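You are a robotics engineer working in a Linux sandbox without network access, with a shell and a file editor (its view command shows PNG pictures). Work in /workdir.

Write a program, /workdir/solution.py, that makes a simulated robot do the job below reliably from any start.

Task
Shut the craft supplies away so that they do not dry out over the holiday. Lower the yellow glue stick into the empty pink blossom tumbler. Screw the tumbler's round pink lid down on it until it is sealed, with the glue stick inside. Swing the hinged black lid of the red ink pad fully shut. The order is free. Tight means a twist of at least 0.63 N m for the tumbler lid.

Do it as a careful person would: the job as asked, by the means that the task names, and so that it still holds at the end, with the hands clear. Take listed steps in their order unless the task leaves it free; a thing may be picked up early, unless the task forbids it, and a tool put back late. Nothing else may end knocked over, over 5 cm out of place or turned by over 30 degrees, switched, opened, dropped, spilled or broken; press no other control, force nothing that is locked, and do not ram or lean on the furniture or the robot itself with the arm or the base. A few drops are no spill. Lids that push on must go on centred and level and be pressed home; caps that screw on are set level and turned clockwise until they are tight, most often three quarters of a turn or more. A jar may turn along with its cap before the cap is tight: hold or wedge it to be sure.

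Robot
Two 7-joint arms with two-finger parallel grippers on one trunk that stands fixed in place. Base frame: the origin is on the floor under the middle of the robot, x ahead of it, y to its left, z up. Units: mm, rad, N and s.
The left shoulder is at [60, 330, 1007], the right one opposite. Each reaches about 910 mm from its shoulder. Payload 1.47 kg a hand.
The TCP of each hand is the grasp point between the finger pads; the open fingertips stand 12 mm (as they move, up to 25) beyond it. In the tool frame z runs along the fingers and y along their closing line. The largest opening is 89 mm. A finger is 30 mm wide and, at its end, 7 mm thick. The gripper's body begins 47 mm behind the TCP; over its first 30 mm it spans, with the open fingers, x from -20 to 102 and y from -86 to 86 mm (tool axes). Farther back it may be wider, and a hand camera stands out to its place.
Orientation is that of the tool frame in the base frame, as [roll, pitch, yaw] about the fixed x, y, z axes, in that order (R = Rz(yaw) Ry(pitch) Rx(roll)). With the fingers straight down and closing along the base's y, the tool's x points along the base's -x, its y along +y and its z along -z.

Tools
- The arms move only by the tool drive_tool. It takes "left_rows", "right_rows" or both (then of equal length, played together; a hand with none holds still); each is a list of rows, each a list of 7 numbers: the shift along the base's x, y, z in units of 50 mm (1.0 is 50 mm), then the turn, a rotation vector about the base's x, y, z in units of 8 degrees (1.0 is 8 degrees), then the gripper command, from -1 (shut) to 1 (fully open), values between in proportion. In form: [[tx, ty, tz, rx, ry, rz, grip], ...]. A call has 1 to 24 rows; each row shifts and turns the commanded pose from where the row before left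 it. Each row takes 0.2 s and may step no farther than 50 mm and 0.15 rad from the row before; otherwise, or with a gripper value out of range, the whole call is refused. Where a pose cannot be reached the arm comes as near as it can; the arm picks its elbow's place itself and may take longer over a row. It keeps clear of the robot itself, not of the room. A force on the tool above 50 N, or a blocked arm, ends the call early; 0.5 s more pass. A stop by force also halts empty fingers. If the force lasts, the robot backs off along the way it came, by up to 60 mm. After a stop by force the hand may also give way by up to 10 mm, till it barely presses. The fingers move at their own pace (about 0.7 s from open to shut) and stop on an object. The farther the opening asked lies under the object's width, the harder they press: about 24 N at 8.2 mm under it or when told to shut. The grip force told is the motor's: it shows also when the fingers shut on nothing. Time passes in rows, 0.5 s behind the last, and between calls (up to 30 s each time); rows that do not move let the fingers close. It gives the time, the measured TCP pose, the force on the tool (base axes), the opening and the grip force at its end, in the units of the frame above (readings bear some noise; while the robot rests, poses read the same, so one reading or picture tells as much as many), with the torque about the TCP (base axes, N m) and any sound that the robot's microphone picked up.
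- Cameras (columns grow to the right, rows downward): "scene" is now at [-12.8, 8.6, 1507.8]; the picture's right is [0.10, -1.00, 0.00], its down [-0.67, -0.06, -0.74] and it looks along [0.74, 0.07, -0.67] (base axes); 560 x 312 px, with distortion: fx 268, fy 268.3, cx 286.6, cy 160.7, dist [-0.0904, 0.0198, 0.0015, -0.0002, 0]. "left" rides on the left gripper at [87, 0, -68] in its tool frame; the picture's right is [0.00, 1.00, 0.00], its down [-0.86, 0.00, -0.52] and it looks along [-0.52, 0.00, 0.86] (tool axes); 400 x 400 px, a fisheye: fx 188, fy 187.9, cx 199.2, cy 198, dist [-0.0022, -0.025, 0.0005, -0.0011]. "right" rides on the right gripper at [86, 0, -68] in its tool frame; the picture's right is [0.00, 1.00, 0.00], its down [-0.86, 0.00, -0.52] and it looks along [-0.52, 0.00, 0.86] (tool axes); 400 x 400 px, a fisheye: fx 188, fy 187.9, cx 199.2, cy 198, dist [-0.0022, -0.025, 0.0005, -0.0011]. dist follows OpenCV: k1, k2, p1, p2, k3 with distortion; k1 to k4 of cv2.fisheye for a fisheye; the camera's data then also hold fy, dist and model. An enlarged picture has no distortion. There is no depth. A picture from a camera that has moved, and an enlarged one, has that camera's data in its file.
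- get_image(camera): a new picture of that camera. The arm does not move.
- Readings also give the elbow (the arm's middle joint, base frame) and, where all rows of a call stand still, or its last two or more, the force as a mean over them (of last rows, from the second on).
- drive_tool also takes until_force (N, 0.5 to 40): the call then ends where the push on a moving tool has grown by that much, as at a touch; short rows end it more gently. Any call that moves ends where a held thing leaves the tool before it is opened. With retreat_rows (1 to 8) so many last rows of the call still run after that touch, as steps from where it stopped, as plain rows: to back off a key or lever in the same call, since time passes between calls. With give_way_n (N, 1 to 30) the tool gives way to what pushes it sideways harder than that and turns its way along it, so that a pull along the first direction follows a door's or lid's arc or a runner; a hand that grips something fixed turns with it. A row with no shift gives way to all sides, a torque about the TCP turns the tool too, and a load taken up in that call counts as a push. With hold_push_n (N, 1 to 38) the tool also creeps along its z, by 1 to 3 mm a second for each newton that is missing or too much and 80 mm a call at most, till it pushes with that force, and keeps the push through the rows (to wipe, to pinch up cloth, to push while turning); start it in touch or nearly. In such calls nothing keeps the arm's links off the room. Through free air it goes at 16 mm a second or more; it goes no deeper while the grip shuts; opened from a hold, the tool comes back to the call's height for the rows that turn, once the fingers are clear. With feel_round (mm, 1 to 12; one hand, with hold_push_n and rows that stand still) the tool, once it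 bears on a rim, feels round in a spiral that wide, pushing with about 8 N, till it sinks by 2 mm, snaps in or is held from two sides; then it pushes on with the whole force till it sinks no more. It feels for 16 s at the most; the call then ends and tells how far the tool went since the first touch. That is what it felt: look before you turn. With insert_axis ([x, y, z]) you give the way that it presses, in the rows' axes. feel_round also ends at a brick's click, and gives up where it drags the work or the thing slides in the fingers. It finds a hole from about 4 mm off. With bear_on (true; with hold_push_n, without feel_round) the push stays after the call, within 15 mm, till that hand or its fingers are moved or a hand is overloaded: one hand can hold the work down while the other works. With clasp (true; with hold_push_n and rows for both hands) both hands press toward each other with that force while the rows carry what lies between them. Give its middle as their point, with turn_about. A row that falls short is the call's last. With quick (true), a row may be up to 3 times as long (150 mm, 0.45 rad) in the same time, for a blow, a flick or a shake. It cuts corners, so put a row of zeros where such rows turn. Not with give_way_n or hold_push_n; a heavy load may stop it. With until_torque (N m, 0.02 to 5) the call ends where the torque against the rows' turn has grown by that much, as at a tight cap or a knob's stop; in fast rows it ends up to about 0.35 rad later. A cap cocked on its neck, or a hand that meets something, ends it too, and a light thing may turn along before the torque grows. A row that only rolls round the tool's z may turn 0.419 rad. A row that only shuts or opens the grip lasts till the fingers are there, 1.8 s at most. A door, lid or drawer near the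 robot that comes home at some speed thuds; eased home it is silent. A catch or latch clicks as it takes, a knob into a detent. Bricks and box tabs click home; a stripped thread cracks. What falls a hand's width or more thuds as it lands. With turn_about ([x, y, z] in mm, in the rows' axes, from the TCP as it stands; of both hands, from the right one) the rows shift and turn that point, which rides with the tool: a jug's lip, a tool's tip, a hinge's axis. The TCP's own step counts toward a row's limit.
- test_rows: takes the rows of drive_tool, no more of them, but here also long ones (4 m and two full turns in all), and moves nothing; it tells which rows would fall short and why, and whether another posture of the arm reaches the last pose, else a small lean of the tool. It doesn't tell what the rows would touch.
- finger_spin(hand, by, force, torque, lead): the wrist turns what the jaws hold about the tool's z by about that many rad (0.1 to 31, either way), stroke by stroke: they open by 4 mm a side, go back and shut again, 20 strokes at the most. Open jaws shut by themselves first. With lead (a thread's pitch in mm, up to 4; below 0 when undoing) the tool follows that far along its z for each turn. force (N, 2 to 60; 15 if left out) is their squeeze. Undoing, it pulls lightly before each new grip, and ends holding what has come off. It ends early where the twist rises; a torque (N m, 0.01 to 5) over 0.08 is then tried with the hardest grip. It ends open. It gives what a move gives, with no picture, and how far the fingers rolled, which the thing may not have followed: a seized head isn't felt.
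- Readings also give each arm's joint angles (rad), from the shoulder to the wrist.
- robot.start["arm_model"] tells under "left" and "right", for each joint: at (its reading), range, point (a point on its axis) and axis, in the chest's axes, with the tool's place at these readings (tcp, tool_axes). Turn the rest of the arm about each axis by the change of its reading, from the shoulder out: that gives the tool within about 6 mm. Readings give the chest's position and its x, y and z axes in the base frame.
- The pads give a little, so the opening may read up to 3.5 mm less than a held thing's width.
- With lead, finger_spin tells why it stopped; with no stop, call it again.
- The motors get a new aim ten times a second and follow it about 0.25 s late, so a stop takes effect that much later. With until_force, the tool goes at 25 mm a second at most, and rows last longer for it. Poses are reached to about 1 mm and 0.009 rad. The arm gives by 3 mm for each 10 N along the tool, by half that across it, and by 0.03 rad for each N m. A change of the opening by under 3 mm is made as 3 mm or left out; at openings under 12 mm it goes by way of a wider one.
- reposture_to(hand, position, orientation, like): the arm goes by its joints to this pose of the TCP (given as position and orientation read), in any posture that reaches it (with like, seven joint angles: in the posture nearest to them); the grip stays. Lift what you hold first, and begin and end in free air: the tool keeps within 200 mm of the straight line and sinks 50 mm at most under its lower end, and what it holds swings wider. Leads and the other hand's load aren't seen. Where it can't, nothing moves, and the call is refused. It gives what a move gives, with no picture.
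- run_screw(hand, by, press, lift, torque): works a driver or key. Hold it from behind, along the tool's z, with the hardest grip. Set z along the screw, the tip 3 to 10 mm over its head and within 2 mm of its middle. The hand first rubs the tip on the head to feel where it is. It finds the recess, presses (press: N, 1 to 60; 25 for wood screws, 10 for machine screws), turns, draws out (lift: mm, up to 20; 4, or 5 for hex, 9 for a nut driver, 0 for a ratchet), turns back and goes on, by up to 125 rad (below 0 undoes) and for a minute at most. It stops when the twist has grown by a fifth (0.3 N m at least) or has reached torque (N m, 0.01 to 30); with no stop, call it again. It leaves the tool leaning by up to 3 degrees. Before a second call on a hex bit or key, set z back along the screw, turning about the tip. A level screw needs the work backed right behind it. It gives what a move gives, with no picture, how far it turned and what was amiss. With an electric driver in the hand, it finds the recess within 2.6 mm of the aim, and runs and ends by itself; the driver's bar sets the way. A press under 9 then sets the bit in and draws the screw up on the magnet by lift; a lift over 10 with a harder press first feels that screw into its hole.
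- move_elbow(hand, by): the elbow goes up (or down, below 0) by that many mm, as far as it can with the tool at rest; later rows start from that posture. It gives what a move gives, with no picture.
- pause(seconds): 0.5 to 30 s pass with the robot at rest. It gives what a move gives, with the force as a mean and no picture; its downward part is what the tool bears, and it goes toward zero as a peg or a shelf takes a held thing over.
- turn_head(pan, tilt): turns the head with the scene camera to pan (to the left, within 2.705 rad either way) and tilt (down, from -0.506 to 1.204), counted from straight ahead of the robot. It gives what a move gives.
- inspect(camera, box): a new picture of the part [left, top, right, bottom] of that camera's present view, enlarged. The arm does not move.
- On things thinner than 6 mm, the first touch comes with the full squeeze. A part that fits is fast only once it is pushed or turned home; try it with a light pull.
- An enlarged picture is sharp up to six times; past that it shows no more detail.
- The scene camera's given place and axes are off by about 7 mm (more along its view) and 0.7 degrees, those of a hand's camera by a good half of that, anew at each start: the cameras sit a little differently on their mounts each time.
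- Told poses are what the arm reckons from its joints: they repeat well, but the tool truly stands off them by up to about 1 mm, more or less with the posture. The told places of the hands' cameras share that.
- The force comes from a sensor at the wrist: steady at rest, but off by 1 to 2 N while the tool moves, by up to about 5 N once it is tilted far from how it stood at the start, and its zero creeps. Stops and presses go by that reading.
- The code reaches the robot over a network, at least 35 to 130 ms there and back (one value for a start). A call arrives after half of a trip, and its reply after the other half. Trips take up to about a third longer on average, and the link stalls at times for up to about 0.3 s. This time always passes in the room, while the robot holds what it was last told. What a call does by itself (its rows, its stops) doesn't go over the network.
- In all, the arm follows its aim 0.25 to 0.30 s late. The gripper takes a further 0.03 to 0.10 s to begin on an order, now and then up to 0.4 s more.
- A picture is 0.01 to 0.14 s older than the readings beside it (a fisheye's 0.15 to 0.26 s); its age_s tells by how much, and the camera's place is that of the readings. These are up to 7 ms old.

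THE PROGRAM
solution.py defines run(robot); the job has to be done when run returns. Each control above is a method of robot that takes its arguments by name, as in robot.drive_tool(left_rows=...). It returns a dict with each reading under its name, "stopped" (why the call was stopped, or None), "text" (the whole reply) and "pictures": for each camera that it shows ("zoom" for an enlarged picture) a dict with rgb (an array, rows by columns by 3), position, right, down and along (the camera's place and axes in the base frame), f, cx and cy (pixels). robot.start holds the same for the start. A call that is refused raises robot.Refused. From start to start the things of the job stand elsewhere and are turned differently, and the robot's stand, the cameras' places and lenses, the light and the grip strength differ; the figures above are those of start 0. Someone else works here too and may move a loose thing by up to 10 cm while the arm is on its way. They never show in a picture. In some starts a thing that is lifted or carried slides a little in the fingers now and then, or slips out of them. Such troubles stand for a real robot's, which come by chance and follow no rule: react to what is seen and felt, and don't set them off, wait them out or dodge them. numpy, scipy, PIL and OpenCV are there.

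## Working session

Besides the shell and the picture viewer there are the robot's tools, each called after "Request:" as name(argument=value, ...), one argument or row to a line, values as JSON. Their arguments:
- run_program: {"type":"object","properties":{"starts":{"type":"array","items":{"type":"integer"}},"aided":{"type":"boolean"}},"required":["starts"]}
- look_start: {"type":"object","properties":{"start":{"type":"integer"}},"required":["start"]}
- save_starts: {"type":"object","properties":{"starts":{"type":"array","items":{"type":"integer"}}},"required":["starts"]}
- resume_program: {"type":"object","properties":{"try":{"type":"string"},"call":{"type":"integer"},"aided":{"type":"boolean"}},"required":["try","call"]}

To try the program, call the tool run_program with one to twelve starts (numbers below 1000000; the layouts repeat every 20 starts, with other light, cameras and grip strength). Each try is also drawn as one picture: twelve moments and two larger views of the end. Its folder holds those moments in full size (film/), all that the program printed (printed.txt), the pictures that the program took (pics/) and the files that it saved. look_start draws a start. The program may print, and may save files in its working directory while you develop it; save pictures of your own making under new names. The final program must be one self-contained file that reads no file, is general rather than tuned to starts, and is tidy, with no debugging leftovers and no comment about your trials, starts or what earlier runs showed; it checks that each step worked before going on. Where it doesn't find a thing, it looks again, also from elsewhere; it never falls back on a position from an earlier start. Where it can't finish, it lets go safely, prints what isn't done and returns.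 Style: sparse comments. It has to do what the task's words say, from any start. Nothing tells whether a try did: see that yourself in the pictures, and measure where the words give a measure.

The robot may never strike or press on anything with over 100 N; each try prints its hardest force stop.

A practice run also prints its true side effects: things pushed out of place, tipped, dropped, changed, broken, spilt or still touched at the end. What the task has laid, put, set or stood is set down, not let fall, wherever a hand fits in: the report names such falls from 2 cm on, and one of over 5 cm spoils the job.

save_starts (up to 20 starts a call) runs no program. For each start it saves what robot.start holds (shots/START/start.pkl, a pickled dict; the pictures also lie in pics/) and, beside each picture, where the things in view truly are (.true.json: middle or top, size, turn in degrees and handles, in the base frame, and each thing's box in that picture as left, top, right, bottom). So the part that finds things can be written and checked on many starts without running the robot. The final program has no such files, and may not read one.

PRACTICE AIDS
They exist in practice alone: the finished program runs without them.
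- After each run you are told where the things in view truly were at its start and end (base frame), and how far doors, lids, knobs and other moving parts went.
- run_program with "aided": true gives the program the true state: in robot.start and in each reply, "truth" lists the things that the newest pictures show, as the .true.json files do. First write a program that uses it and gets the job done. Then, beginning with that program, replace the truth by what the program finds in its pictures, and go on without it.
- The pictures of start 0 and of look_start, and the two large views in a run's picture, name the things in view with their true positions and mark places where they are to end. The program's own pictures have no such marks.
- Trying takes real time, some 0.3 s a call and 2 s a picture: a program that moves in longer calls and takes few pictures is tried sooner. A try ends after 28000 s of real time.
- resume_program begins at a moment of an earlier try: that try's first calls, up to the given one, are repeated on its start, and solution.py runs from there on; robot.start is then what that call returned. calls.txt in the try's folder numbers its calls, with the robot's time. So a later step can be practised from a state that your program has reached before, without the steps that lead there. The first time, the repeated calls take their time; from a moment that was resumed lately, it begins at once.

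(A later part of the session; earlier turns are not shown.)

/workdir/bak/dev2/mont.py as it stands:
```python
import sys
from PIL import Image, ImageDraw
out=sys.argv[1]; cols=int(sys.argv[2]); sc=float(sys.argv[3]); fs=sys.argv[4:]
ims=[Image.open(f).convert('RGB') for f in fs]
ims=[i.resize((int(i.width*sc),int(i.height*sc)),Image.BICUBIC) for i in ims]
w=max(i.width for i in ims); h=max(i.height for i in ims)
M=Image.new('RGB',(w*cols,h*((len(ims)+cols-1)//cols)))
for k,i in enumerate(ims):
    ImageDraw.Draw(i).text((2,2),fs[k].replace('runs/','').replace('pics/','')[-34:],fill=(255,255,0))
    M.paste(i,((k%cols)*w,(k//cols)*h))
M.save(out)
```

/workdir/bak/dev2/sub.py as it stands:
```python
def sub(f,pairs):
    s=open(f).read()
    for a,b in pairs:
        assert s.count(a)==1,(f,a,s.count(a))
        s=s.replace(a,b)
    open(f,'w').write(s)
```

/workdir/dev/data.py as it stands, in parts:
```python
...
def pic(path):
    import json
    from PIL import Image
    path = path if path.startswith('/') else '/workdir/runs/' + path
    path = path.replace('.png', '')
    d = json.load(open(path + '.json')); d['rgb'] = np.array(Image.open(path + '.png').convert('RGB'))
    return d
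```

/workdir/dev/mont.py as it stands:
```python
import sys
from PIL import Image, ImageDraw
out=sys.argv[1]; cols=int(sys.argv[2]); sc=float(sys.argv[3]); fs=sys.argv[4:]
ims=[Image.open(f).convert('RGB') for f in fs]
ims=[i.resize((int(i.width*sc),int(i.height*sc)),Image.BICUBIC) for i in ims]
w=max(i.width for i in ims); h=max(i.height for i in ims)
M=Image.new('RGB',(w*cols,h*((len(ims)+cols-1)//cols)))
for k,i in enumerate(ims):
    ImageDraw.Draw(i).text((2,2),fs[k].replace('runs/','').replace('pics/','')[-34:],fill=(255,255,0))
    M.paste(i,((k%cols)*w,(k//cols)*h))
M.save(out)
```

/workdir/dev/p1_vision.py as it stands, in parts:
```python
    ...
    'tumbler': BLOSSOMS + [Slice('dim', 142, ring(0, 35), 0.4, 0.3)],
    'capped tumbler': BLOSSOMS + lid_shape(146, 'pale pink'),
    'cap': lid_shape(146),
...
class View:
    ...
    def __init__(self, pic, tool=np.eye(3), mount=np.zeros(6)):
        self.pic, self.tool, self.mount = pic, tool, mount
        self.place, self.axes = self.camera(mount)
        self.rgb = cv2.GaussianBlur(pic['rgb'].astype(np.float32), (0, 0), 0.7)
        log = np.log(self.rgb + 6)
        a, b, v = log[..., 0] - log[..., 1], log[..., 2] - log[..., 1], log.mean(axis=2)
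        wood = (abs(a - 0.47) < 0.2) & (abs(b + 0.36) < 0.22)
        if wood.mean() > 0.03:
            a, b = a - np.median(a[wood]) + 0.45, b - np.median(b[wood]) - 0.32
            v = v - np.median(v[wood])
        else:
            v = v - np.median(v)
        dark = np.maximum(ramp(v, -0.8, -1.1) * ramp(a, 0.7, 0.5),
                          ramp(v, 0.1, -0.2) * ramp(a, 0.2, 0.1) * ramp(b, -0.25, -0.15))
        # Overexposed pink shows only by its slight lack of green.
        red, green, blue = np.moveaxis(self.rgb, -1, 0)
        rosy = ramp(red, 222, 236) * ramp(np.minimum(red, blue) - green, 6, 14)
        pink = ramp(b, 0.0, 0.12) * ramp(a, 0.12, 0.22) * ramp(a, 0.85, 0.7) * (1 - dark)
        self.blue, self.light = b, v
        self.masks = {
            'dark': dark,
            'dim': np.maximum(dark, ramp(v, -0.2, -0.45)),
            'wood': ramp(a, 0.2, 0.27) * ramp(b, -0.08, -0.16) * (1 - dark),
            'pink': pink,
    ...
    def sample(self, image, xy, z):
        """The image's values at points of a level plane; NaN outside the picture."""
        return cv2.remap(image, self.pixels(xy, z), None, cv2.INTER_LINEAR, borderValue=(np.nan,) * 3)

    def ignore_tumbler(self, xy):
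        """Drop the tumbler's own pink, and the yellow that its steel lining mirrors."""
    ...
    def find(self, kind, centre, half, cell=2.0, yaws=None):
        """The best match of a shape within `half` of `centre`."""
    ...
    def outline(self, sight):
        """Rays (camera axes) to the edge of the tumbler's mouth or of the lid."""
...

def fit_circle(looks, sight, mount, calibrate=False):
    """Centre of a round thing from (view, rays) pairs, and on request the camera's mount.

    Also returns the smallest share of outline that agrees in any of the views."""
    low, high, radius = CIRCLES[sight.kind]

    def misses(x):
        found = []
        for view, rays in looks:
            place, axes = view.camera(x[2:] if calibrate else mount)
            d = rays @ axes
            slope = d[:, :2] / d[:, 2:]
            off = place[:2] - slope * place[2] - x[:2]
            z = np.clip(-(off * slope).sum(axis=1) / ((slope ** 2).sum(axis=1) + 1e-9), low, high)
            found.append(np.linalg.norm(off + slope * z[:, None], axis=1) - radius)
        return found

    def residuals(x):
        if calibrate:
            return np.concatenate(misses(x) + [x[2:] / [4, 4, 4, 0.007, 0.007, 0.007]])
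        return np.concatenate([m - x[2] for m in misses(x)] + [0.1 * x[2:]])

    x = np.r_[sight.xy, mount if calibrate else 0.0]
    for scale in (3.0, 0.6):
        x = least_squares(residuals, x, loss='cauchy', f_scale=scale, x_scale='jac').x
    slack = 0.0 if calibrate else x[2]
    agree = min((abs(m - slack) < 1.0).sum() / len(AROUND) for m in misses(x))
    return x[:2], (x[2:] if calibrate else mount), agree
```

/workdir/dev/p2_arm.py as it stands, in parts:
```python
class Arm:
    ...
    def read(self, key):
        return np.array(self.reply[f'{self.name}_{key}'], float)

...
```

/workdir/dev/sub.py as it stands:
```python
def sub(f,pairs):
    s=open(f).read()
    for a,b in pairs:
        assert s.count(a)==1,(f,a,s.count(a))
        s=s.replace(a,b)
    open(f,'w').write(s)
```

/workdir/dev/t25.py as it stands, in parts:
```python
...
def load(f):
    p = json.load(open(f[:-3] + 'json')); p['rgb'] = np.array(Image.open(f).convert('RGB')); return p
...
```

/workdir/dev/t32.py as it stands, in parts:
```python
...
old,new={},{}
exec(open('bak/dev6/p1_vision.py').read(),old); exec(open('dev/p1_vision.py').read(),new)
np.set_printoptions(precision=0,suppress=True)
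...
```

View /tmp/m.png

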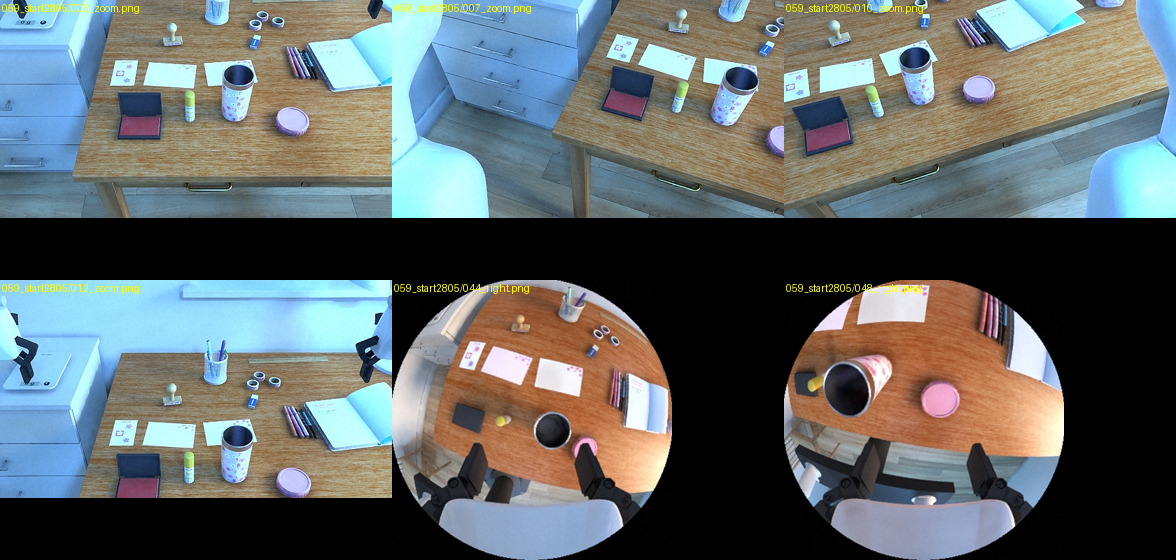

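```bash
cd /workdir && cat dev/data.py; cat > dev/t40.py <<'E'
import sys,glob,os; sys.path.insert(0,'dev')
import numpy as np, cv2
from data import pic
m={}; exec(open('dev/p1_vision.py').read(),m)
np.set_printoptions(precision=2,suppress=True)
for n in ['005_zoom','007_zoom','010_zoom','012_zoom','034_zoom','044_right']:
    p=pic('059_start2805/pics/'+n); v=m['View'](p)
    log=np.log(v.rgb+6); a,b=log[...,0]-log[...,1],log[...,2]-log[...,1]
    wood=(abs(a-0.47)<0.2)&(abs(b+0.36)<0.22)
    grid=np.moveaxis(np.mgrid[520:900:5.0,-350:250:5.0],0,-1)
    print(n,'wood share %.3f'%wood.mean(),np.median(a[wood]),np.median(b[wood]),'desk',np.nanmedian(v.sample(a,grid,740.)),np.nanmedian(v.sample(b,grid,740.)))
    for k in ['tumbler','capped tumbler','lid','stick','pad']:
        s=v.find(k,np.array([660.,0]),(300,520),4.0); print('   ',k,s.xy,'%.2f'%s.score)
E
python dev/t40.py
```

```text
import pickle, glob, numpy as np
def recs():
    out = {}
    for f in sorted(glob.glob('/workdir/runs/009_*/rec.pkl') + glob.glob('/workdir/runs/010_*/rec.pkl')):
        s = int(f.split('start')[1].split('/')[0]); d = pickle.load(open(f, 'rb'))
        out[s] = {e['tag']: e for e in d['log']}; out[s]['start'] = d['start']
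    return dict(sorted(out.items()))
def pic(path):
    import json
    from PIL import Image
    path = path if path.startswith('/') else '/workdir/runs/' + path
    path = path.replace('.png', '')
    d = json.load(open(path + '.json')); d['rgb'] = np.array(Image.open(path + '.png').convert('RGB'))
    return d
005_zoom wood share 0.000 0.28136563 -0.37158465 desk 0.06262873 -0.14681956
    tumbler [552. 128.] 0.16
    capped tumbler [504. 128.] 0.00
    lid [580. 156.] 0.66
    stick [628.   8.] 0.08
    pad [658. 122.] 0.05
007_zoom wood share 0.000 0.28336143 -0.42031908 desk 0.054938264 -0.13412282
    tumbler [552. 128.] 0.16
    capped tumbler [504. 128.] 0.00
    lid [580. 144.] 0.67
    stick [632.   4.] 0.07
    pad [434. 440.] 0.05
010_zoom wood share 0.000 0.28713465 -0.38898087 desk 0.066739894 -0.15083608
    tumbler [552. 132.] 0.16
    capped tumbler [504. 124.] 0.00
    lid [580. 156.] 0.68
    stick [628.  12.] 0.06
    pad [656. 128.] 0.05
012_zoom wood share 0.000 0.28005838 -0.36371708 desk 0.056513257 -0.12137778
    tumbler [ 788. -292.] 0.09
    capped tumbler [ 744. -416.] 0.00
    lid [584. 148.] 0.42
    stick [624.   8.] 0.05
    pad [646. 150.] 0.05
034_zoom wood share 0.000 0.28091526 -0.39017534 desk 0.061787747 -0.16202767
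    tumbler [ 792. -300.] 0.05
    capped tumbler [ 740. -412.] 0.00
    lid [ 812. -272.] 0.01
    stick [628.   8.] 0.08
    pad [598. 152.] 0.05
044_right wood share 0.321 0.43504 -0.40045857 desk 0.40113145 -0.3596977
    tumbler [ 616. -208.] 0.32
    capped tumbler [752.  32.] 0.23
    lid [ 612. -244.] 0.38
    stick [620.  20.] 0.74
    pad [350. 170.] 0.05
```

```bash
cd /workdir && ls shots | wc -l; ls runs | wc -l; nproc; cat > dev/t41.py <<'E'
import sys,glob,os; sys.path.insert(0,'dev')
import numpy as np, cv2, pickle
from data import pic
from multiprocessing import Pool
m={}; exec(open('bak/dev7/p1_vision.py').read(),m)
grid=np.moveaxis(np.mgrid[520:900:5.0,-350:250:5.0],0,-1)
def one(f):
    p=pic(os.path.abspath(f)); v=m['View'](p)
    log=np.log(v.rgb+6); a,b=log[...,0]-log[...,1],log[...,2]-log[...,1]
    wood=(abs(a-0.47)<0.2)&(abs(b+0.36)<0.22)
    s=v.sample(np.dstack([a,b,log.mean(axis=2)]),grid,740.).reshape(-1,3); s=s[np.isfinite(s[:,0])]
    if len(s)<50 or wood.sum()==0: return f,p['position'][2],wood.mean(),np.nan,np.nan,*(np.median(s,axis=0) if len(s) else [np.nan]*3)
    return f,p['position'][2],wood.mean(),np.median(a[wood]),np.median(b[wood]),*np.median(s,axis=0)
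seen={}
for d in sorted(glob.glob('runs/*_start*')): seen[d.split('start')[1]]=d if len(glob.glob(d+'/pics/*.png'))>12 or d.split('start')[1] not in seen else seen[d.split('start')[1]]
fs=[f for d in seen.values() for f in sorted(glob.glob(d+'/pics/*.png'))]
print(len(seen),len(fs))
with Pool(2) as P: R=P.map(one,fs,chunksize=16)
pickle.dump(R,open('/tmp/wb.pkl','wb'))
E
time python dev/t41.py 2>&1 | grep -v Warn | tail -3
```

```text
160
186
2
101 2113
real	0m26.473s
user	0m40.107s
sys	0m10.483s
```

```bash
cd /workdir && cat > dev/t42.py <<'E'
import pickle, numpy as np, collections
R=pickle.load(open('/tmp/wb.pkl','rb'))
G=collections.defaultdict(list)
for f,z,share,a,b,ga,gb,gv in R:
    d=f.split('/')[1]; n=f.split('/')[-1]
    if z>1300: cam='scene0' if 'scene' in n else 'scene'
    elif 'zoom' in n: cam='hzoom'
    else: cam=n[4:-4]+('0' if n.startswith('000') else '')
    G[d,cam].append((share,a,b,ga,gb,gv))
np.set_printoptions(precision=2,suppress=True,linewidth=200)
for cam in ['scene0','scene','right0','right','left0','left','hzoom']:
    M=np.array([np.nanmedian(v,axis=0) for (d,c),v in G.items() if c==cam])
    S=np.array([np.nanmax(v,axis=0)-np.nanmin(v,axis=0) for (d,c),v in G.items() if c==cam])
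    print(cam,len(M))
    for q in (0,2,10,50,90,98,100): print('  ',q,np.nanpercentile(M,q,axis=0),'spread',np.nanpercentile(S,q,axis=0))
for (d,c),v in G.items():
    if '2805' in d: print(c,np.nanmedian(v,axis=0))
E
python dev/t42.py 2>&1 | grep -v -i warn; python dev/mont.py /tmp/m.png 3 0.8 runs/059_start2805/pics/000_{scene,left,right}.png
```

```text
  M=np.array([np.nanmedian(v,axis=0) for (d,c),v in G.items() if c==cam])
  S=np.array([np.nanmax(v,axis=0)-np.nanmin(v,axis=0) for (d,c),v in G.items() if c==cam])
  if '2805' in d: print(c,np.nanmedian(v,axis=0))
scene0 69
   0 [ 0.    0.38 -0.44  0.04 -0.45  3.91] spread [0. 0. 0. 0. 0. 0.]
   2 [ 0.09  0.39 -0.43  0.29 -0.43  4.23] spread [0. 0. 0. 0. 0. 0.]
   10 [ 0.13  0.42 -0.41  0.36 -0.38  4.34] spread [0. 0. 0. 0. 0. 0.]
   50 [ 0.17  0.47 -0.38  0.42 -0.29  4.54] spread [0. 0. 0. 0. 0. 0.]
   90 [ 0.22  0.51 -0.33  0.48 -0.17  4.7 ] spread [0. 0. 0. 0. 0. 0.]
   98 [ 0.24  0.53 -0.3   0.51 -0.06  4.75] spread [0. 0. 0. 0. 0. 0.]
   100 [ 0.27  0.54 -0.29  0.51 -0.04  4.91] spread [0. 0. 0. 0. 0. 0.]
scene 69
   0 [ 0.    0.28 -0.43  0.06 -0.47  4.29] spread [0.   0.   0.   0.   0.01 0.01]
   2 [ 0.31  0.36 -0.43  0.31 -0.42  4.52] spread [0.01 0.   0.   0.   0.01 0.01]
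   10 [ 0.35  0.4  -0.41  0.37 -0.39  4.64] spread [0.01 0.   0.   0.01 0.01 0.01]
   50 [ 0.48  0.44 -0.36  0.42 -0.32  4.82] spread [0.02 0.   0.   0.01 0.02 0.02]
   90 [ 0.54  0.49 -0.31  0.47 -0.24  4.93] spread [0.03 0.01 0.01 0.02 0.03 0.04]
   98 [ 0.6   0.51 -0.27  0.49 -0.18  5.  ] spread [0.08 0.02 0.02 0.03 0.05 0.13]
   100 [ 0.61  0.52 -0.27  0.5  -0.15  5.08] spread [0.11 0.05 0.11 0.06 0.05 0.23]
right0 68
   0 [ 0.12  0.37 -0.43  0.33 -0.46  4.18] spread [0. 0. 0. 0. 0. 0.]
   2 [ 0.13  0.38 -0.42  0.35 -0.41  4.26] spread [0. 0. 0. 0. 0. 0.]
   10 [ 0.15  0.42 -0.41  0.38 -0.38  4.34] spread [0. 0. 0. 0. 0. 0.]
   50 [ 0.19  0.45 -0.36  0.43 -0.3   4.5 ] spread [0. 0. 0. 0. 0. 0.]
   90 [ 0.23  0.49 -0.33  0.5  -0.21  4.73] spread [0. 0. 0. 0. 0. 0.]
   98 [ 0.27  0.51 -0.32  0.52 -0.18  4.88] spread [0. 0. 0. 0. 0. 0.]
   100 [ 0.28  0.52 -0.27  0.54 -0.08  5.01] spread [0. 0. 0. 0. 0. 0.]
right 69
   0 [ 0.24  0.36 -0.47  0.29 -0.46  4.21] spread [0.02 0.01 0.01 0.01 0.02 0.03]
   2 [ 0.26  0.39 -0.44  0.35 -0.42  4.3 ] spread [0.02 0.02 0.02 0.02 0.03 0.06]
   10 [ 0.28  0.41 -0.4   0.37 -0.37  4.37] spread [0.03 0.02 0.02 0.03 0.03 0.08]
   50 [ 0.31  0.45 -0.34  0.41 -0.31  4.56] spread [0.05 0.03 0.03 0.05 0.06 0.13]
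   90 [ 0.33  0.5  -0.3   0.47 -0.25  4.75] spread [0.1  0.05 0.07 0.09 0.1  0.2 ]
   98 [ 0.34  0.54 -0.27  0.5  -0.21  4.89] spread [0.13 0.06 0.08 0.12 0.15 0.23]
   100 [ 0.34  0.54 -0.25  0.51 -0.2   5.14] spread [0.17 0.06 0.09 0.19 0.22 0.24]
left0 68
   0 [ 0.09  0.36 -0.41  0.26 -0.44  4.19] spread [0. 0. 0. 0. 0. 0.]
   2 [ 0.1   0.38 -0.41  0.33 -0.38  4.34] spread [0. 0. 0. 0. 0. 0.]
   10 [ 0.11  0.42 -0.37  0.36 -0.35  4.37] spread [0. 0. 0. 0. 0. 0.]
   50 [ 0.15  0.44 -0.34  0.41 -0.26  4.6 ] spread [0. 0. 0. 0. 0. 0.]
   90 [ 0.2   0.46 -0.3   0.46 -0.12  4.73] spread [0. 0. 0. 0. 0. 0.]
   98 [ 0.25  0.48 -0.28  0.55 -0.03  4.8 ] spread [0. 0. 0. 0. 0. 0.]
   100 [ 0.28  0.53 -0.27  0.67  0.03  4.83] spread [0. 0. 0. 0. 0. 0.]
left 68
   0 [ 0.2   0.37 -0.41  0.31 -0.41  4.25] spread [0.02 0.   0.   0.01 0.   0.01]
   2 [ 0.25  0.38 -0.39  0.33 -0.39  4.33] spread [0.03 0.   0.   0.01 0.01 0.05]
   10 [ 0.27  0.4  -0.37  0.35 -0.33  4.41] spread [0.05 0.01 0.   0.01 0.01 0.07]
   50 [ 0.29  0.44 -0.32  0.4  -0.27  4.63] spread [0.07 0.03 0.03 0.05 0.07 0.12]
   90 [ 0.32  0.47 -0.29  0.44 -0.22  4.78] spread [0.1  0.05 0.05 0.08 0.11 0.22]
   98 [ 0.33  0.53 -0.26  0.52 -0.2   4.84] spread [0.12 0.05 0.07 0.1  0.13 0.31]
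   100 [ 0.33  0.59 -0.25  0.62 -0.17  4.88] spread [0.14 0.16 0.09 0.1  0.14 0.33]
hzoom 68
   0 [ 0.34  0.35 -0.47  0.27 -0.44  4.35] spread [0.14 0.04 0.04 0.04 0.06 0.08]
   2 [ 0.36  0.39 -0.44  0.3  -0.37  4.53] spread [0.15 0.05 0.04 0.06 0.07 0.12]
   10 [ 0.42  0.4  -0.4   0.35 -0.36  4.6 ] spread [0.17 0.06 0.05 0.07 0.08 0.15]
   50 [ 0.46  0.44 -0.35  0.4  -0.29  4.76] spread [0.24 0.07 0.07 0.1  0.17 0.22]
   90 [ 0.49  0.5  -0.3   0.45 -0.25  4.88] spread [0.29 0.09 0.1  0.17 0.28 0.36]
   98 [ 0.5   0.53 -0.27  0.48 -0.23  5.09] spread [0.31 0.11 0.11 0.28 0.36 0.44]
   100 [ 0.5   0.55 -0.26  0.51 -0.2   5.17] spread [0.39 0.22 0.13 0.3  0.41 0.63]
left0 [ 0.15  0.44 -0.38  0.4  -0.23  4.75]
right0 [ 0.18  0.44 -0.43  0.39 -0.25  4.68]
scene0 [ 0.     nan   nan  0.04 -0.09  4.76]
scene [ 0.    0.28 -0.39  0.06 -0.15  4.87]
right [ 0.32  0.44 -0.4   0.4  -0.36  4.67]
left [ 0.3   0.41 -0.32  0.38 -0.28  4.66]
```

View /tmp/m.png

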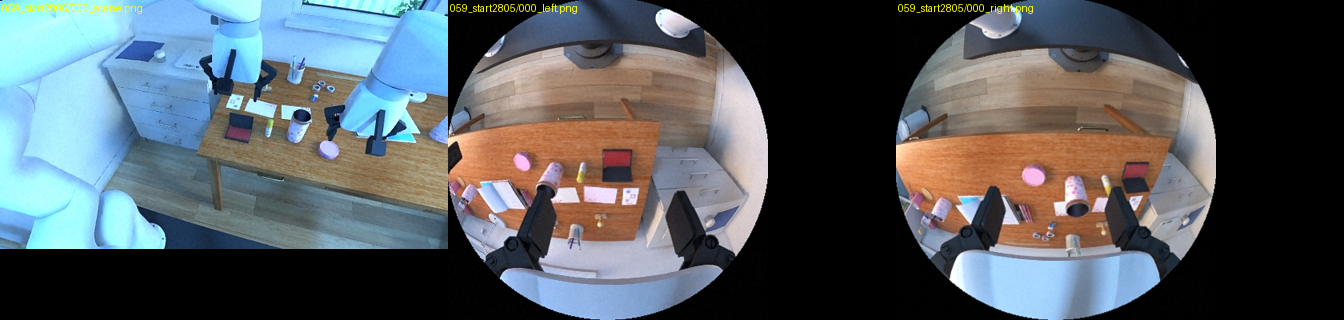

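```bash
cd /workdir && ls shots/1000 shots/1000/pics; cat > dev/t43.py <<'E'
import sys,glob,os,pickle; sys.path.insert(0,'dev')
import numpy as np, cv2
out=[]
for d in sorted(glob.glob('shots/*')):
    s=pickle.load(open(d+'/start.pkl','rb'))
    for cam,p in s['pictures'].items():
        rgb=cv2.GaussianBlur(p['rgb'].astype(np.float32),(0,0),0.7)
        log=np.log(rgb+6); a,b=log[...,0]-log[...,1],log[...,2]-log[...,1]
        ok=rgb.max(axis=2)>30
        wood=(abs(a-0.47)<0.2)&(abs(b+0.36)<0.22)
        out.append((d[6:],cam,wood.mean(),np.median(a[ok]),np.median(b[ok]),np.median(log.mean(axis=2)[ok]),np.percentile(a[ok],90),np.percentile(b[ok],10),(rgb.max(axis=2)>250).mean()))
np.set_printoptions(precision=2,suppress=True,linewidth=200)
for cam in ('scene','left','right'):
    O=[o for o in out if o[1]==cam]; M=np.array([o[2:] for o in O])
    print(cam); 
    for q in (0,1,5,50,95,99,100): print('  ',q,np.percentile(M,q,axis=0))
    z=abs(M-np.median(M,axis=0))/(1.48*np.median(abs(M-np.median(M,axis=0)),axis=0)+1e-3)
    for o,m,zz in zip(O,M,z):
        if zz[1:6].max()>3.2: print('   out',o[0],m)
E
python dev/t43.py
```

```text
shots/1000:
pics
start.pkl

shots/1000/pics:
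000_left.json
000_left.png
000_left.true.json
000_right.json
000_right.png
000_right.true.json
000_scene.json
000_scene.png
000_scene.true.json
scene
   0 [ 0.09 -0.1  -0.01  4.42  0.25 -0.48  0.  ]
   1 [ 0.11 -0.05 -0.    4.5   0.32 -0.47  0.  ]
   5 [ 0.12 -0.03  0.01  4.65  0.37 -0.43  0.  ]
   50 [ 0.16  0.03  0.07  4.87  0.45 -0.35  0.02]
   95 [ 0.23  0.09  0.12  5.12  0.51 -0.26  0.14]
   99 [ 0.24  0.11  0.14  5.2   0.57 -0.25  0.17]
   100 [ 0.3   0.16  0.16  5.22  0.63 -0.16  0.3 ]
   out 1011 [ 0.09  0.01  0.07  4.48  0.25 -0.16  0.  ]
   out 1021 [ 0.11 -0.03  0.09  5.01  0.32 -0.24  0.07]
   out 1079 [ 0.14 -0.1   0.07  5.01  0.31 -0.31  0.12]
   out 1082 [ 0.2   0.16 -0.    5.07  0.63 -0.48  0.  ]
left
   0 [ 0.08 -0.02 -0.07  4.37  0.32 -0.45  0.  ]
   1 [ 0.09 -0.   -0.07  4.5   0.34 -0.43  0.  ]
   5 [ 0.1   0.02 -0.03  4.53  0.38 -0.4   0.  ]
   50 [ 0.14  0.07  0.03  4.7   0.43 -0.33  0.  ]
   95 [ 0.21  0.15  0.1   4.88  0.51 -0.25  0.04]
   99 [ 0.25  0.19  0.11  4.94  0.57 -0.23  0.08]
   100 [ 0.31  0.25  0.12  4.98  0.61 -0.17  0.1 ]
   out 1017 [ 0.31  0.25 -0.07  4.67  0.61 -0.43  0.  ]
   out 11 [ 0.08 -0.01  0.1   4.71  0.32 -0.17  0.01]
   out 1109 [ 0.24  0.19 -0.02  4.75  0.6  -0.45  0.  ]
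right
   0 [ 0.12 -0.03 -0.12  4.31  0.37 -0.51  0.  ]
   1 [ 0.12 -0.01 -0.11  4.43  0.39 -0.48  0.  ]
   5 [ 0.14  0.03 -0.08  4.47  0.42 -0.46  0.  ]
   50 [ 0.18  0.1   0.    4.64  0.47 -0.38  0.  ]
   95 [ 0.24  0.17  0.07  4.9   0.54 -0.32  0.08]
   99 [ 0.28  0.22  0.11  4.96  0.56 -0.29  0.13]
   100 [ 0.29  0.23  0.11  4.98  0.58 -0.26  0.13]
   out 11 [ 0.12 -0.02  0.06  4.7   0.37 -0.29  0.08]
   out 1109 [ 0.26  0.15 -0.    4.91  0.57 -0.46  0.12]
   out 1110 [ 0.28  0.23 -0.08  4.56  0.58 -0.48  0.  ]
```

```bash
cd /workdir && cat > dev/t44.py <<'E'
import sys,glob,os; sys.path.insert(0,'dev')
import numpy as np, cv2, pickle
from data import pic
from multiprocessing import Pool
def one(f):
    p=pic(os.path.abspath(f)); rgb=cv2.GaussianBlur(p['rgb'].astype(np.float32),(0,0),0.7)
    log=np.log(rgb+6); a,b,v=log[...,0]-log[...,1],log[...,2]-log[...,1],log.mean(axis=2)
    wood=(abs(a-0.47)<0.2)&(abs(b+0.36)<0.22)
    r=[[np.median(x[wood]) if wood.any() else np.nan for x in (a,b,v)]+[wood.mean()]]
    for q in (70,80):
        w=a-b; warm=w>np.percentile(w,q)
        sa,sb=np.median(a[warm]),np.median(b[warm])
        wd=(abs(a-sa)<0.2)&(abs(b-sb)<0.22)
        r.append([np.median(x[wd]) for x in (a,b,v)]+[wd.mean()])
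        r.append([np.median(x[warm]) for x in (a,b,v)]+[0])
    return f,p['position'][2],np.array(r)
fs=[r[0] for r in pickle.load(open('/tmp/wb.pkl','rb')) if '/000_' not in r[0]]
with Pool(2) as P: R=P.map(one,fs,chunksize=16)
np.set_printoptions(precision=3,suppress=True,linewidth=200)
for name,sel in (('scene',lambda f,z:z>1300),('hand',lambda f,z:z<1300 and 'zoom' not in f),('hzoom',lambda f,z:z<1300 and 'zoom' in f)):
    S=[(f,r) for f,z,r in R if sel(f,z) and '2805' not in f]
    M=np.array([r for f,r in S]); print(name,len(M),'old share min',M[:,0,3].min())
    for k in (1,2,3,4):
        D=M[:,k,:3]-M[:,0,:3]
        print('  ',k,*[np.percentile(D,q,axis=0) for q in (0,1,50,99,100)])
    D=M[:,1,:3]-M[:,0,:3]
    for i in np.argsort(-abs(D[:,:2]).max(axis=1))[:4]: print('     ',S[i][0],M[i,0],M[i,1])
print([r[1] for f,z,r in R if '2805' in f and z>1300][:2])
E
python dev/t44.py 2>&1 | grep -v -i warn
```

```text
scene 359 old share min 0.16882440476190477
   1 [-0.143 -0.095 -0.01 ] [-0.008 -0.051 -0.009] [ 0.001 -0.001 -0.   ] [0.027 0.009 0.055] [0.047 0.07  0.101]
   2 [-0.068 -0.132 -0.062] [ 0.008 -0.083 -0.056] [ 0.027 -0.036  0.001] [ 0.045 -0.01   0.094] [0.065 0.034 0.173]
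   3 [-0.007 -0.113 -0.008] [-0.006 -0.07  -0.007] [ 0.002 -0.003  0.001] [0.036 0.007 0.07 ] [0.056 0.008 0.14 ]
   4 [ 0.026 -0.174 -0.09 ] [ 0.029 -0.138 -0.082] [ 0.044 -0.06  -0.016] [ 0.067 -0.035  0.147] [ 0.088 -0.028  0.215]
      runs/045_start2084/pics/058_scene.png [ 0.434 -0.385  4.585  0.169] [ 0.291 -0.314  4.645  0.273]
      runs/045_start2084/pics/093_zoom.png [ 0.447 -0.429  4.557  0.335] [ 0.494 -0.524  4.658  0.381]
      runs/045_start2084/pics/214_zoom.png [ 0.462 -0.434  4.536  0.297] [ 0.493 -0.492  4.607  0.361]
      runs/045_start2084/pics/095_zoom.png [ 0.468 -0.434  4.554  0.268] [ 0.494 -0.49   4.6    0.332]
hand 780 old share min 0.13234375
   1 [-0.026 -0.28  -0.244] [-0.019 -0.025 -0.044] [-0.002  0.002  0.002] [0.021 0.018 0.028] [0.3   0.022 0.036]
   2 [-0.029 -0.281 -0.291] [-0.02  -0.045 -0.069] [ 0.004 -0.004 -0.007] [0.028 0.03  0.02 ] [0.297 0.033 0.032]
   3 [-0.017 -0.282 -0.253] [-0.01  -0.034 -0.05 ] [ 0.001 -0.001 -0.001] [0.027 0.012 0.019] [0.301 0.017 0.027]
   4 [ 0.006 -0.308 -0.345] [ 0.012 -0.082 -0.135] [ 0.031 -0.034 -0.041] [ 0.059 -0.009  0.013] [ 0.32  -0.005  0.05 ]
      runs/047_start2315/pics/084_left.png [ 0.428 -0.253  4.804  0.134] [ 0.729 -0.533  4.638  0.278]
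      runs/047_start2315/pics/007_left.png [ 0.516 -0.287  4.796  0.197] [ 0.685 -0.48   4.579  0.245]
      runs/047_start2315/pics/073_left.png [ 0.588 -0.34   4.715  0.132] [ 0.714 -0.514  4.562  0.318]
      runs/047_start2315/pics/010_left.png [ 0.588 -0.322  4.706  0.196] [ 0.69  -0.487  4.462  0.287]
hzoom 690 old share min 0.22055625
   1 [-0.032 -0.122 -0.15 ] [-0.022 -0.03  -0.04 ] [ 0.001 -0.001 -0.001] [0.026 0.014 0.024] [0.095 0.023 0.081]
   2 [-0.007 -0.162 -0.248] [ 0.006 -0.076 -0.143] [ 0.034 -0.034 -0.037] [ 0.073 -0.009  0.017] [ 0.13  -0.001  0.119]
   3 [-0.023 -0.125 -0.153] [-0.011 -0.037 -0.047] [ 0.003 -0.003 -0.003] [0.031 0.011 0.015] [0.098 0.021 0.123]
   4 [ 0.028 -0.19  -0.295] [ 0.033 -0.102 -0.177] [ 0.056 -0.056 -0.071] [ 0.093 -0.029  0.007] [ 0.155 -0.013  0.159]
      runs/047_start2315/pics/076_zoom.png [ 0.61  -0.406  4.854  0.221] [ 0.705 -0.528  4.704  0.464]
      runs/059_start2721/pics/033_zoom.png [ 0.532 -0.406  4.694  0.367] [ 0.574 -0.501  4.775  0.377]
      runs/045_start2084/pics/066_zoom.png [ 0.49  -0.5    4.747  0.241] [ 0.529 -0.553  4.724  0.354]
      runs/045_start2084/pics/145_zoom.png [ 0.498 -0.499  4.831  0.446] [ 0.541 -0.55   4.7    0.598]
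[array([ 0.088, -0.211,  4.887,  0.484]), array([ 0.085, -0.2  ,  4.794,  0.343])]
```

```bash
cd /workdir && cat > /tmp/e.py <<'E'
import sys; sys.path.insert(0,'dev')
from sub import sub
sub('dev/p1_vision.py',[("""        wood = (abs(a - 0.47) < 0.2) & (abs(b + 0.36) < 0.22)
        if wood.mean() > 0.03:
            a, b = a - np.median(a[wood]) + 0.45, b - np.median(b[wood]) - 0.32
            v = v - np.median(v[wood])
        else:
            v = v - np.median(v)
""","""        # Whatever the camera's colour cast, the desk's wood is the warmest large area.
        warm = a - b >= np.percentile(a - b, 80)
        wood = (abs(a - np.median(a[warm])) < 0.2) & (abs(b - np.median(b[warm])) < 0.22)
        a, b, v = a - np.median(a[wood]) + 0.45, b - np.median(b[wood]) - 0.32, v - np.median(v[wood])
""")])
E
python /tmp/e.py; python dev/t40.py
```

```text
005_zoom wood share 0.000 0.28136563 -0.37158465 desk 0.06262873 -0.14681956
    tumbler [632. -96.] 0.66
    capped tumbler [ 512. -208.] 0.01
    lid [ 596. -248.] 0.51
    stick [620.  24.] 0.54
    pad [580. 150.] 0.88
007_zoom wood share 0.000 0.28336143 -0.42031908 desk 0.054938264 -0.13412282
    tumbler [ 632. -100.] 0.71
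    capped tumbler [596. -96.] 0.01
    lid [ 596. -240.] 0.15
    stick [624.  20.] 0.64
    pad [580. 150.] 0.86
010_zoom wood share 0.000 0.28713465 -0.38898087 desk 0.066739894 -0.15083608
    tumbler [632. -96.] 0.75
    capped tumbler [ 508. -216.] 0.01
    lid [ 596. -248.] 0.90
    stick [620.  24.] 0.60
    pad [578. 152.] 0.87
012_zoom wood share 0.000 0.28005838 -0.36371708 desk 0.056513257 -0.12137778
    tumbler [628. -96.] 0.61
    capped tumbler [ 720. -280.] 0.01
    lid [ 600. -248.] 0.64
    stick [620.  24.] 0.56
    pad [606. 172.] 0.13
034_zoom wood share 0.000 0.28091526 -0.39017534 desk 0.061787747 -0.16202767
    tumbler [632. -96.] 0.71
    capped tumbler [ 508. -216.] 0.01
    lid [ 596. -248.] 0.84
    stick [620.  24.] 0.56
    pad [584. 162.] 0.05
044_right wood share 0.321 0.43504 -0.40045857 desk 0.40113145 -0.3596977
    tumbler [ 616. -208.] 0.32
    capped tumbler [752.  32.] 0.23
    lid [ 612. -244.] 0.38
    stick [620.  20.] 0.74
    pad [350. 170.] 0.05
```

```bash
cd /workdir && cat > dev/t45.py <<'E'
import sys,glob,os; sys.path.insert(0,'dev')
import numpy as np, cv2, pickle, collections
from data import pic
from multiprocessing import Pool
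old,new={},{}
exec(open('bak/dev7/p1_vision.py').read(),old); exec(open('dev/p1_vision.py').read(),new)
CASTS={'same':(0,0,0),'cold':(-0.25,0.11,0.26),'warm':(0.26,-0.02,-0.22),'green':(-0.08,0.12,-0.08),'mag':(0.1,-0.1,0.1)}
def cast(p,c):
    q=dict(p); q['rgb']=np.clip(p['rgb']*np.exp(c),0,255).astype(np.uint8); return q
def finds(m,p,kinds=None):
    v=m['View'](p); out={}
    if p['position'][2]>1300:
        a=(np.array([660.,0]),(300,520),4.0)
        t=[v.find(k,*a) for k in ('tumbler','capped tumbler')]; best=max(t,key=lambda s:s.score); out[best.kind]=best
        v.ignore_tumbler(best.xy)
        for k in ('lid','stick','pad'):
            if kinds is None or k in kinds: out[k]=v.find(k,*a)
        return out
    c=np.array(p['position'])+np.array(p['along'])*(800-p['position'][2])/p['along'][2]
    for k in ('mouth','lid','cap','stick','pad'):
        if kinds is not None and k not in kinds: continue
        if k=='pad' and p.get('model')!='fisheye': continue
        s=v.find(k,c[:2] if kinds is None else kinds[k].xy,(90 if kinds is None else 40))
        if k in m['CIRCLES'] and s.score>0.25:
            xy,_,ag=m['fit_circle']([(v,v.outline(s))],s,v.mount); s=s._replace(xy=xy,score=min(s.score,ag))
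        out[k]=s
    return out
def one(f):
    p=pic(os.path.abspath(f))
    base={k:s for k,s in finds(old,p).items() if s.score>0.5}
    if 'lid' in base and 'cap' in base: base.pop(min(('lid','cap'),key=lambda k:base[k].score))
    r=[]
    if base:
        for cn,c in CASTS.items():
            n=finds(new,cast(p,c),base)
            for k,s in base.items():
                t=n.get(k); r.append((f,'scene' if p['position'][2]>1300 else 'zoom' if 'zoom' in f else 'wide',k,cn,s.score,t.score if t else 0,np.linalg.norm(t.xy-s.xy) if t else 999))
    return r
fs=[f for d in sys.argv[1:] for f in sorted(glob.glob(f'runs/{d}*/pics/*.png')) if '/000_' not in f and '2805' not in f]
with Pool(2) as P: R=[x for r in P.map(one,fs,chunksize=8) for x in r]
pickle.dump(R,open('/tmp/cast.pkl','wb'))
G=collections.defaultdict(list)
for f,cam,k,cn,s0,s1,d in R: G[cam,k].append((cn,s1,d))
for key,v in sorted(G.items()):
    lim=9 if key[0]=='scene' else 1.5 if key[1] in old['CIRCLES'] else 4.5
    print(key,len(v)//len(CASTS),*[f"| {cn} low {sum(s<0.27 for c,s,d in v if c==cn)} off {sum(s>=0.27 and d>lim for c,s,d in v if c==cn)}" for cn in CASTS])
E
time OMP_NUM_THREADS=1 python dev/t45.py 059 2>&1 | grep -v -i warn
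```

```text
('scene', 'capped tumbler') 9 | same low 0 off 0 | cold low 0 off 0 | warm low 0 off 0 | green low 0 off 0 | mag low 0 off 0
('scene', 'lid') 34 | same low 0 off 0 | cold low 6 off 6 | warm low 13 off 0 | green low 4 off 2 | mag low 0 off 0
('scene', 'pad') 10 | same low 0 off 0 | cold low 0 off 0 | warm low 0 off 0 | green low 0 off 0 | mag low 0 off 0
('scene', 'stick') 25 | same low 0 off 0 | cold low 0 off 0 | warm low 0 off 0 | green low 0 off 0 | mag low 0 off 0
('scene', 'tumbler') 36 | same low 0 off 0 | cold low 0 off 0 | warm low 0 off 2 | green low 0 off 0 | mag low 0 off 0
('wide', 'cap') 9 | same low 0 off 0 | cold low 1 off 0 | warm low 1 off 2 | green low 1 off 0 | mag low 1 off 1
('wide', 'lid') 11 | same low 0 off 0 | cold low 1 off 0 | warm low 2 off 0 | green low 1 off 0 | mag low 0 off 0
('wide', 'mouth') 35 | same low 0 off 0 | cold low 0 off 0 | warm low 0 off 0 | green low 0 off 0 | mag low 0 off 0
('wide', 'pad') 19 | same low 0 off 0 | cold low 0 off 0 | warm low 0 off 0 | green low 0 off 0 | mag low 0 off 0
('wide', 'stick') 21 | same low 0 off 0 | cold low 0 off 1 | warm low 0 off 0 | green low 0 off 0 | mag low 0 off 0
('zoom', 'cap') 8 | same low 0 off 0 | cold low 0 off 3 | warm low 3 off 1 | green low 0 off 1 | mag low 1 off 1
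('zoom', 'lid') 9 | same low 0 off 0 | cold low 1 off 1 | warm low 4 off 0 | green low 1 off 1 | mag low 0 off 0
('zoom', 'mouth') 62 | same low 0 off 0 | cold low 0 off 0 | warm low 0 off 0 | green low 0 off 0 | mag low 0 off 0
('zoom', 'stick') 10 | same low 0 off 0 | cold low 0 off 0 | warm low 0 off 1 | green low 0 off 0 | mag low 0 off 0
real	1m29.582s
user	2m47.326s
sys	0m8.202s
```

```bash
cd /workdir && cp dev/p1_vision.py /tmp/v0.py && cat > /tmp/e.py <<'E'
import sys,shutil; sys.path.insert(0,'dev')
from sub import sub
OLD="""        self.rgb = cv2.GaussianBlur(pic['rgb'].astype(np.float32), (0, 0), 0.7)
        log = np.log(self.rgb + 6)
        a, b, v = log[..., 0] - log[..., 1], log[..., 2] - log[..., 1], log.mean(axis=2)
        # Whatever the camera's colour cast, the desk's wood is the warmest large area.
        warm = a - b >= np.percentile(a - b, 80)
        wood = (abs(a - np.median(a[warm])) < 0.2) & (abs(b - np.median(b[warm])) < 0.22)
        a, b, v = a - np.median(a[wood]) + 0.45, b - np.median(b[wood]) - 0.32, v - np.median(v[wood])
"""
shutil.copy('/tmp/v0.py','/tmp/v1.py'); shutil.copy('/tmp/v0.py','/tmp/v2.py')
sub('/tmp/v1.py',[(OLD,"""        self.rgb = cv2.GaussianBlur(pic['rgb'].astype(np.float32), (0, 0), 0.7)
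        log = np.log(self.rgb + 6)
        a, b, v = log[..., 0] - log[..., 1], log[..., 2] - log[..., 1], log.mean(axis=2)
        warm = a - b >= np.percentile(a - b, 80)
        wood = (abs(a - np.median(a[warm])) < 0.2) & (abs(b - np.median(b[warm])) < 0.22)
        gain = np.exp(np.float32([0.45 - np.median(a[wood]), 0, -0.32 - np.median(b[wood])]))
        self.rgb = np.minimum((self.rgb + 6) * gain / gain.min() - 6, 255)
        log = np.log(self.rgb + 6)
        a, b, v = log[..., 0] - log[..., 1], log[..., 2] - log[..., 1], log.mean(axis=2)
        v = v - np.median(v[wood])
""")])
sub('/tmp/v2.py',[(OLD,"""        self.rgb = cv2.GaussianBlur(pic['rgb'].astype(np.float32), (0, 0), 0.7)
        log = np.log(self.rgb + 6)
        a, b, v = log[..., 0] - log[..., 1], log[..., 2] - log[..., 1], log.mean(axis=2)
        warm = a - b >= np.percentile(a - b, 80)
        wood = (abs(a - np.median(a[warm])) < 0.2) & (abs(b - np.median(b[warm])) < 0.22)
        gain = np.exp(np.float32([0.45 - np.median(a[wood]), 0, -0.32 - np.median(b[wood])]))
        a, b, v = a - np.median(a[wood]) + 0.45, b - np.median(b[wood]) - 0.32, v - np.median(v[wood])
        bal = np.minimum((self.rgb + 6) * gain / gain.min() - 6, 255)
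"""),("np.moveaxis(self.rgb, -1, 0)","np.moveaxis(bal, -1, 0)")])
E
python /tmp/e.py; sed -i "s#exec(open('dev/p1_vision.py').read(),new)#exec(open(os.environ.get('V','dev/p1_vision.py')).read(),new)#" dev/t45.py
for v in 1 2; do echo V$v; V=/tmp/v$v.py OMP_NUM_THREADS=1 python dev/t45.py 059 2>&1 | grep -v -i warn; done
```

```text
V1
('scene', 'capped tumbler') 9 | same low 0 off 0 | cold low 0 off 0 | warm low 0 off 0 | green low 0 off 0 | mag low 0 off 0
('scene', 'lid') 34 | same low 0 off 0 | cold low 0 off 0 | warm low 0 off 0 | green low 0 off 0 | mag low 0 off 0
('scene', 'pad') 10 | same low 0 off 0 | cold low 0 off 0 | warm low 0 off 0 | green low 0 off 0 | mag low 0 off 0
('scene', 'stick') 25 | same low 0 off 0 | cold low 0 off 0 | warm low 0 off 0 | green low 0 off 0 | mag low 0 off 0
('scene', 'tumbler') 36 | same low 0 off 0 | cold low 0 off 0 | warm low 0 off 0 | green low 0 off 0 | mag low 0 off 0
('wide', 'cap') 9 | same low 0 off 0 | cold low 0 off 0 | warm low 0 off 2 | green low 0 off 0 | mag low 0 off 1
('wide', 'lid') 11 | same low 0 off 0 | cold low 0 off 0 | warm low 0 off 0 | green low 0 off 0 | mag low 0 off 0
('wide', 'mouth') 35 | same low 0 off 0 | cold low 0 off 0 | warm low 0 off 0 | green low 0 off 0 | mag low 0 off 0
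('wide', 'pad') 19 | same low 0 off 0 | cold low 0 off 0 | warm low 0 off 0 | green low 0 off 0 | mag low 0 off 0
('wide', 'stick') 21 | same low 0 off 0 | cold low 0 off 1 | warm low 0 off 0 | green low 0 off 0 | mag low 0 off 0
('zoom', 'cap') 8 | same low 0 off 0 | cold low 0 off 1 | warm low 0 off 2 | green low 0 off 0 | mag low 0 off 0
('zoom', 'lid') 9 | same low 0 off 0 | cold low 0 off 0 | warm low 0 off 0 | green low 0 off 1 | mag low 0 off 0
('zoom', 'mouth') 62 | same low 0 off 0 | cold low 0 off 0 | warm low 0 off 0 | green low 0 off 0 | mag low 0 off 0
('zoom', 'stick') 10 | same low 0 off 0 | cold low 0 off 0 | warm low 0 off 0 | green low 0 off 0 | mag low 0 off 0
V2
('scene', 'capped tumbler') 9 | same low 0 off 0 | cold low 0 off 0 | warm low 0 off 0 | green low 0 off 0 | mag low 0 off 0
('scene', 'lid') 34 | same low 0 off 0 | cold low 0 off 0 | warm low 0 off 0 | green low 0 off 0 | mag low 0 off 0
('scene', 'pad') 10 | same low 0 off 0 | cold low 0 off 0 | warm low 0 off 0 | green low 0 off 0 | mag low 0 off 0
('scene', 'stick') 25 | same low 0 off 0 | cold low 0 off 0 | warm low 0 off 0 | green low 0 off 0 | mag low 0 off 0
('scene', 'tumbler') 36 | same low 0 off 0 | cold low 0 off 0 | warm low 0 off 0 | green low 0 off 0 | mag low 0 off 0
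('wide', 'cap') 9 | same low 0 off 0 | cold low 0 off 0 | warm low 0 off 2 | green low 0 off 0 | mag low 0 off 1
('wide', 'lid') 11 | same low 0 off 0 | cold low 0 off 0 | warm low 0 off 0 | green low 0 off 0 | mag low 0 off 0
('wide', 'mouth') 35 | same low 0 off 0 | cold low 0 off 0 | warm low 0 off 0 | green low 0 off 0 | mag low 0 off 0
('wide', 'pad') 19 | same low 0 off 0 | cold low 0 off 0 | warm low 0 off 0 | green low 0 off 0 | mag low 0 off 0
('wide', 'stick') 21 | same low 0 off 0 | cold low 0 off 1 | warm low 0 off 0 | green low 0 off 0 | mag low 0 off 0
('zoom', 'cap') 8 | same low 0 off 0 | cold low 0 off 1 | warm low 0 off 2 | green low 0 off 0 | mag low 0 off 0
('zoom', 'lid') 9 | same low 0 off 0 | cold low 0 off 0 | warm low 0 off 0 | green low 0 off 1 | mag low 0 off 0
('zoom', 'mouth') 62 | same low 0 off 0 | cold low 0 off 0 | warm low 0 off 0 | green low 0 off 0 | mag low 0 off 0
('zoom', 'stick') 10 | same low 0 off 0 | cold low 0 off 0 | warm low 0 off 1 | green low 0 off 0 | mag low 0 off 0
```

```bash
cd /workdir && cat > /tmp/e.py <<'E'
import sys; sys.path.insert(0,'dev')
from sub import sub
sub('dev/t45.py',[("def cast(p,c):\n    q=dict(p); q['rgb']=np.clip(p['rgb']*np.exp(c),0,255).astype(np.uint8); return q",
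"""CASTS.update(bright=(0.35,)*3,dark=(-0.6,)*3,blur='blur',noise='noise',flat='flat',gam='gam',sat='sat')
CASTS={k:CASTS[k] for k in os.environ.get('C','same cold warm green mag').split()}
def cast(p,c):
    q=dict(p); x=p['rgb'].astype(np.float32)
    if c=='blur': x=cv2.GaussianBlur(x,(0,0),1.5)
    elif c=='noise': x=x+np.random.default_rng(0).normal(0,9,x.shape)
    elif c=='flat': x=255*(x/255)**0.75
    elif c=='gam': x=255*(x/255)**1.3
    elif c=='sat': x=x+(x.mean(axis=2,keepdims=True)-x)*0.25
    else: x=x*np.exp(c)
    q['rgb']=np.clip(x,0,255).astype(np.uint8); return q""")])
E
python /tmp/e.py; cat >> dev/t45.py <<'E'
if os.environ.get('LIST'):
    for f,cam,k,cn,s0,s1,d in R:
        lim=9 if cam=='scene' else 1.5 if k in old['CIRCLES'] else 4.5
        if s1<0.35 or d>lim: print(f[5:],k,cn,'%.2f %.2f %.1f'%(s0,s1,d))
E
for v in 1 2; do echo V$v; LIST=1 C=same V=/tmp/v$v.py OMP_NUM_THREADS=1 python dev/t45.py 042 045 046 049 058 2>&1 | grep -v -i warn; done
```

```text
V1
('scene', 'capped tumbler') 33 | same low 0 off 0
('scene', 'lid') 196 | same low 0 off 0
('scene', 'pad') 37 | same low 0 off 0
('scene', 'stick') 109 | same low 0 off 0
('scene', 'tumbler') 197 | same low 0 off 0
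('wide', 'cap') 40 | same low 0 off 0
('wide', 'lid') 61 | same low 0 off 0
('wide', 'mouth') 190 | same low 0 off 0
('wide', 'pad') 71 | same low 0 off 0
('wide', 'stick') 91 | same low 0 off 2
('zoom', 'cap') 31 | same low 0 off 0
('zoom', 'lid') 49 | same low 0 off 0
('zoom', 'mouth') 274 | same low 0 off 0
('zoom', 'stick') 47 | same low 0 off 0
042_start2084/pics/196_right.png stick same 0.56 0.84 8.0
046_start2404/pics/048_right.png stick same 0.67 0.85 6.0
V2
('scene', 'capped tumbler') 33 | same low 0 off 0
('scene', 'lid') 196 | same low 0 off 0
('scene', 'pad') 37 | same low 0 off 0
('scene', 'stick') 109 | same low 0 off 0
('scene', 'tumbler') 197 | same low 0 off 0
('wide', 'cap') 40 | same low 0 off 0
('wide', 'lid') 61 | same low 0 off 0
('wide', 'mouth') 190 | same low 0 off 0
('wide', 'pad') 71 | same low 0 off 0
('wide', 'stick') 91 | same low 0 off 2
('zoom', 'cap') 31 | same low 0 off 0
('zoom', 'lid') 49 | same low 0 off 0
('zoom', 'mouth') 274 | same low 0 off 0
('zoom', 'stick') 47 | same low 0 off 0
042_start2084/pics/196_right.png stick same 0.56 0.84 8.0
046_start2404/pics/048_right.png stick same 0.67 0.85 6.0
```

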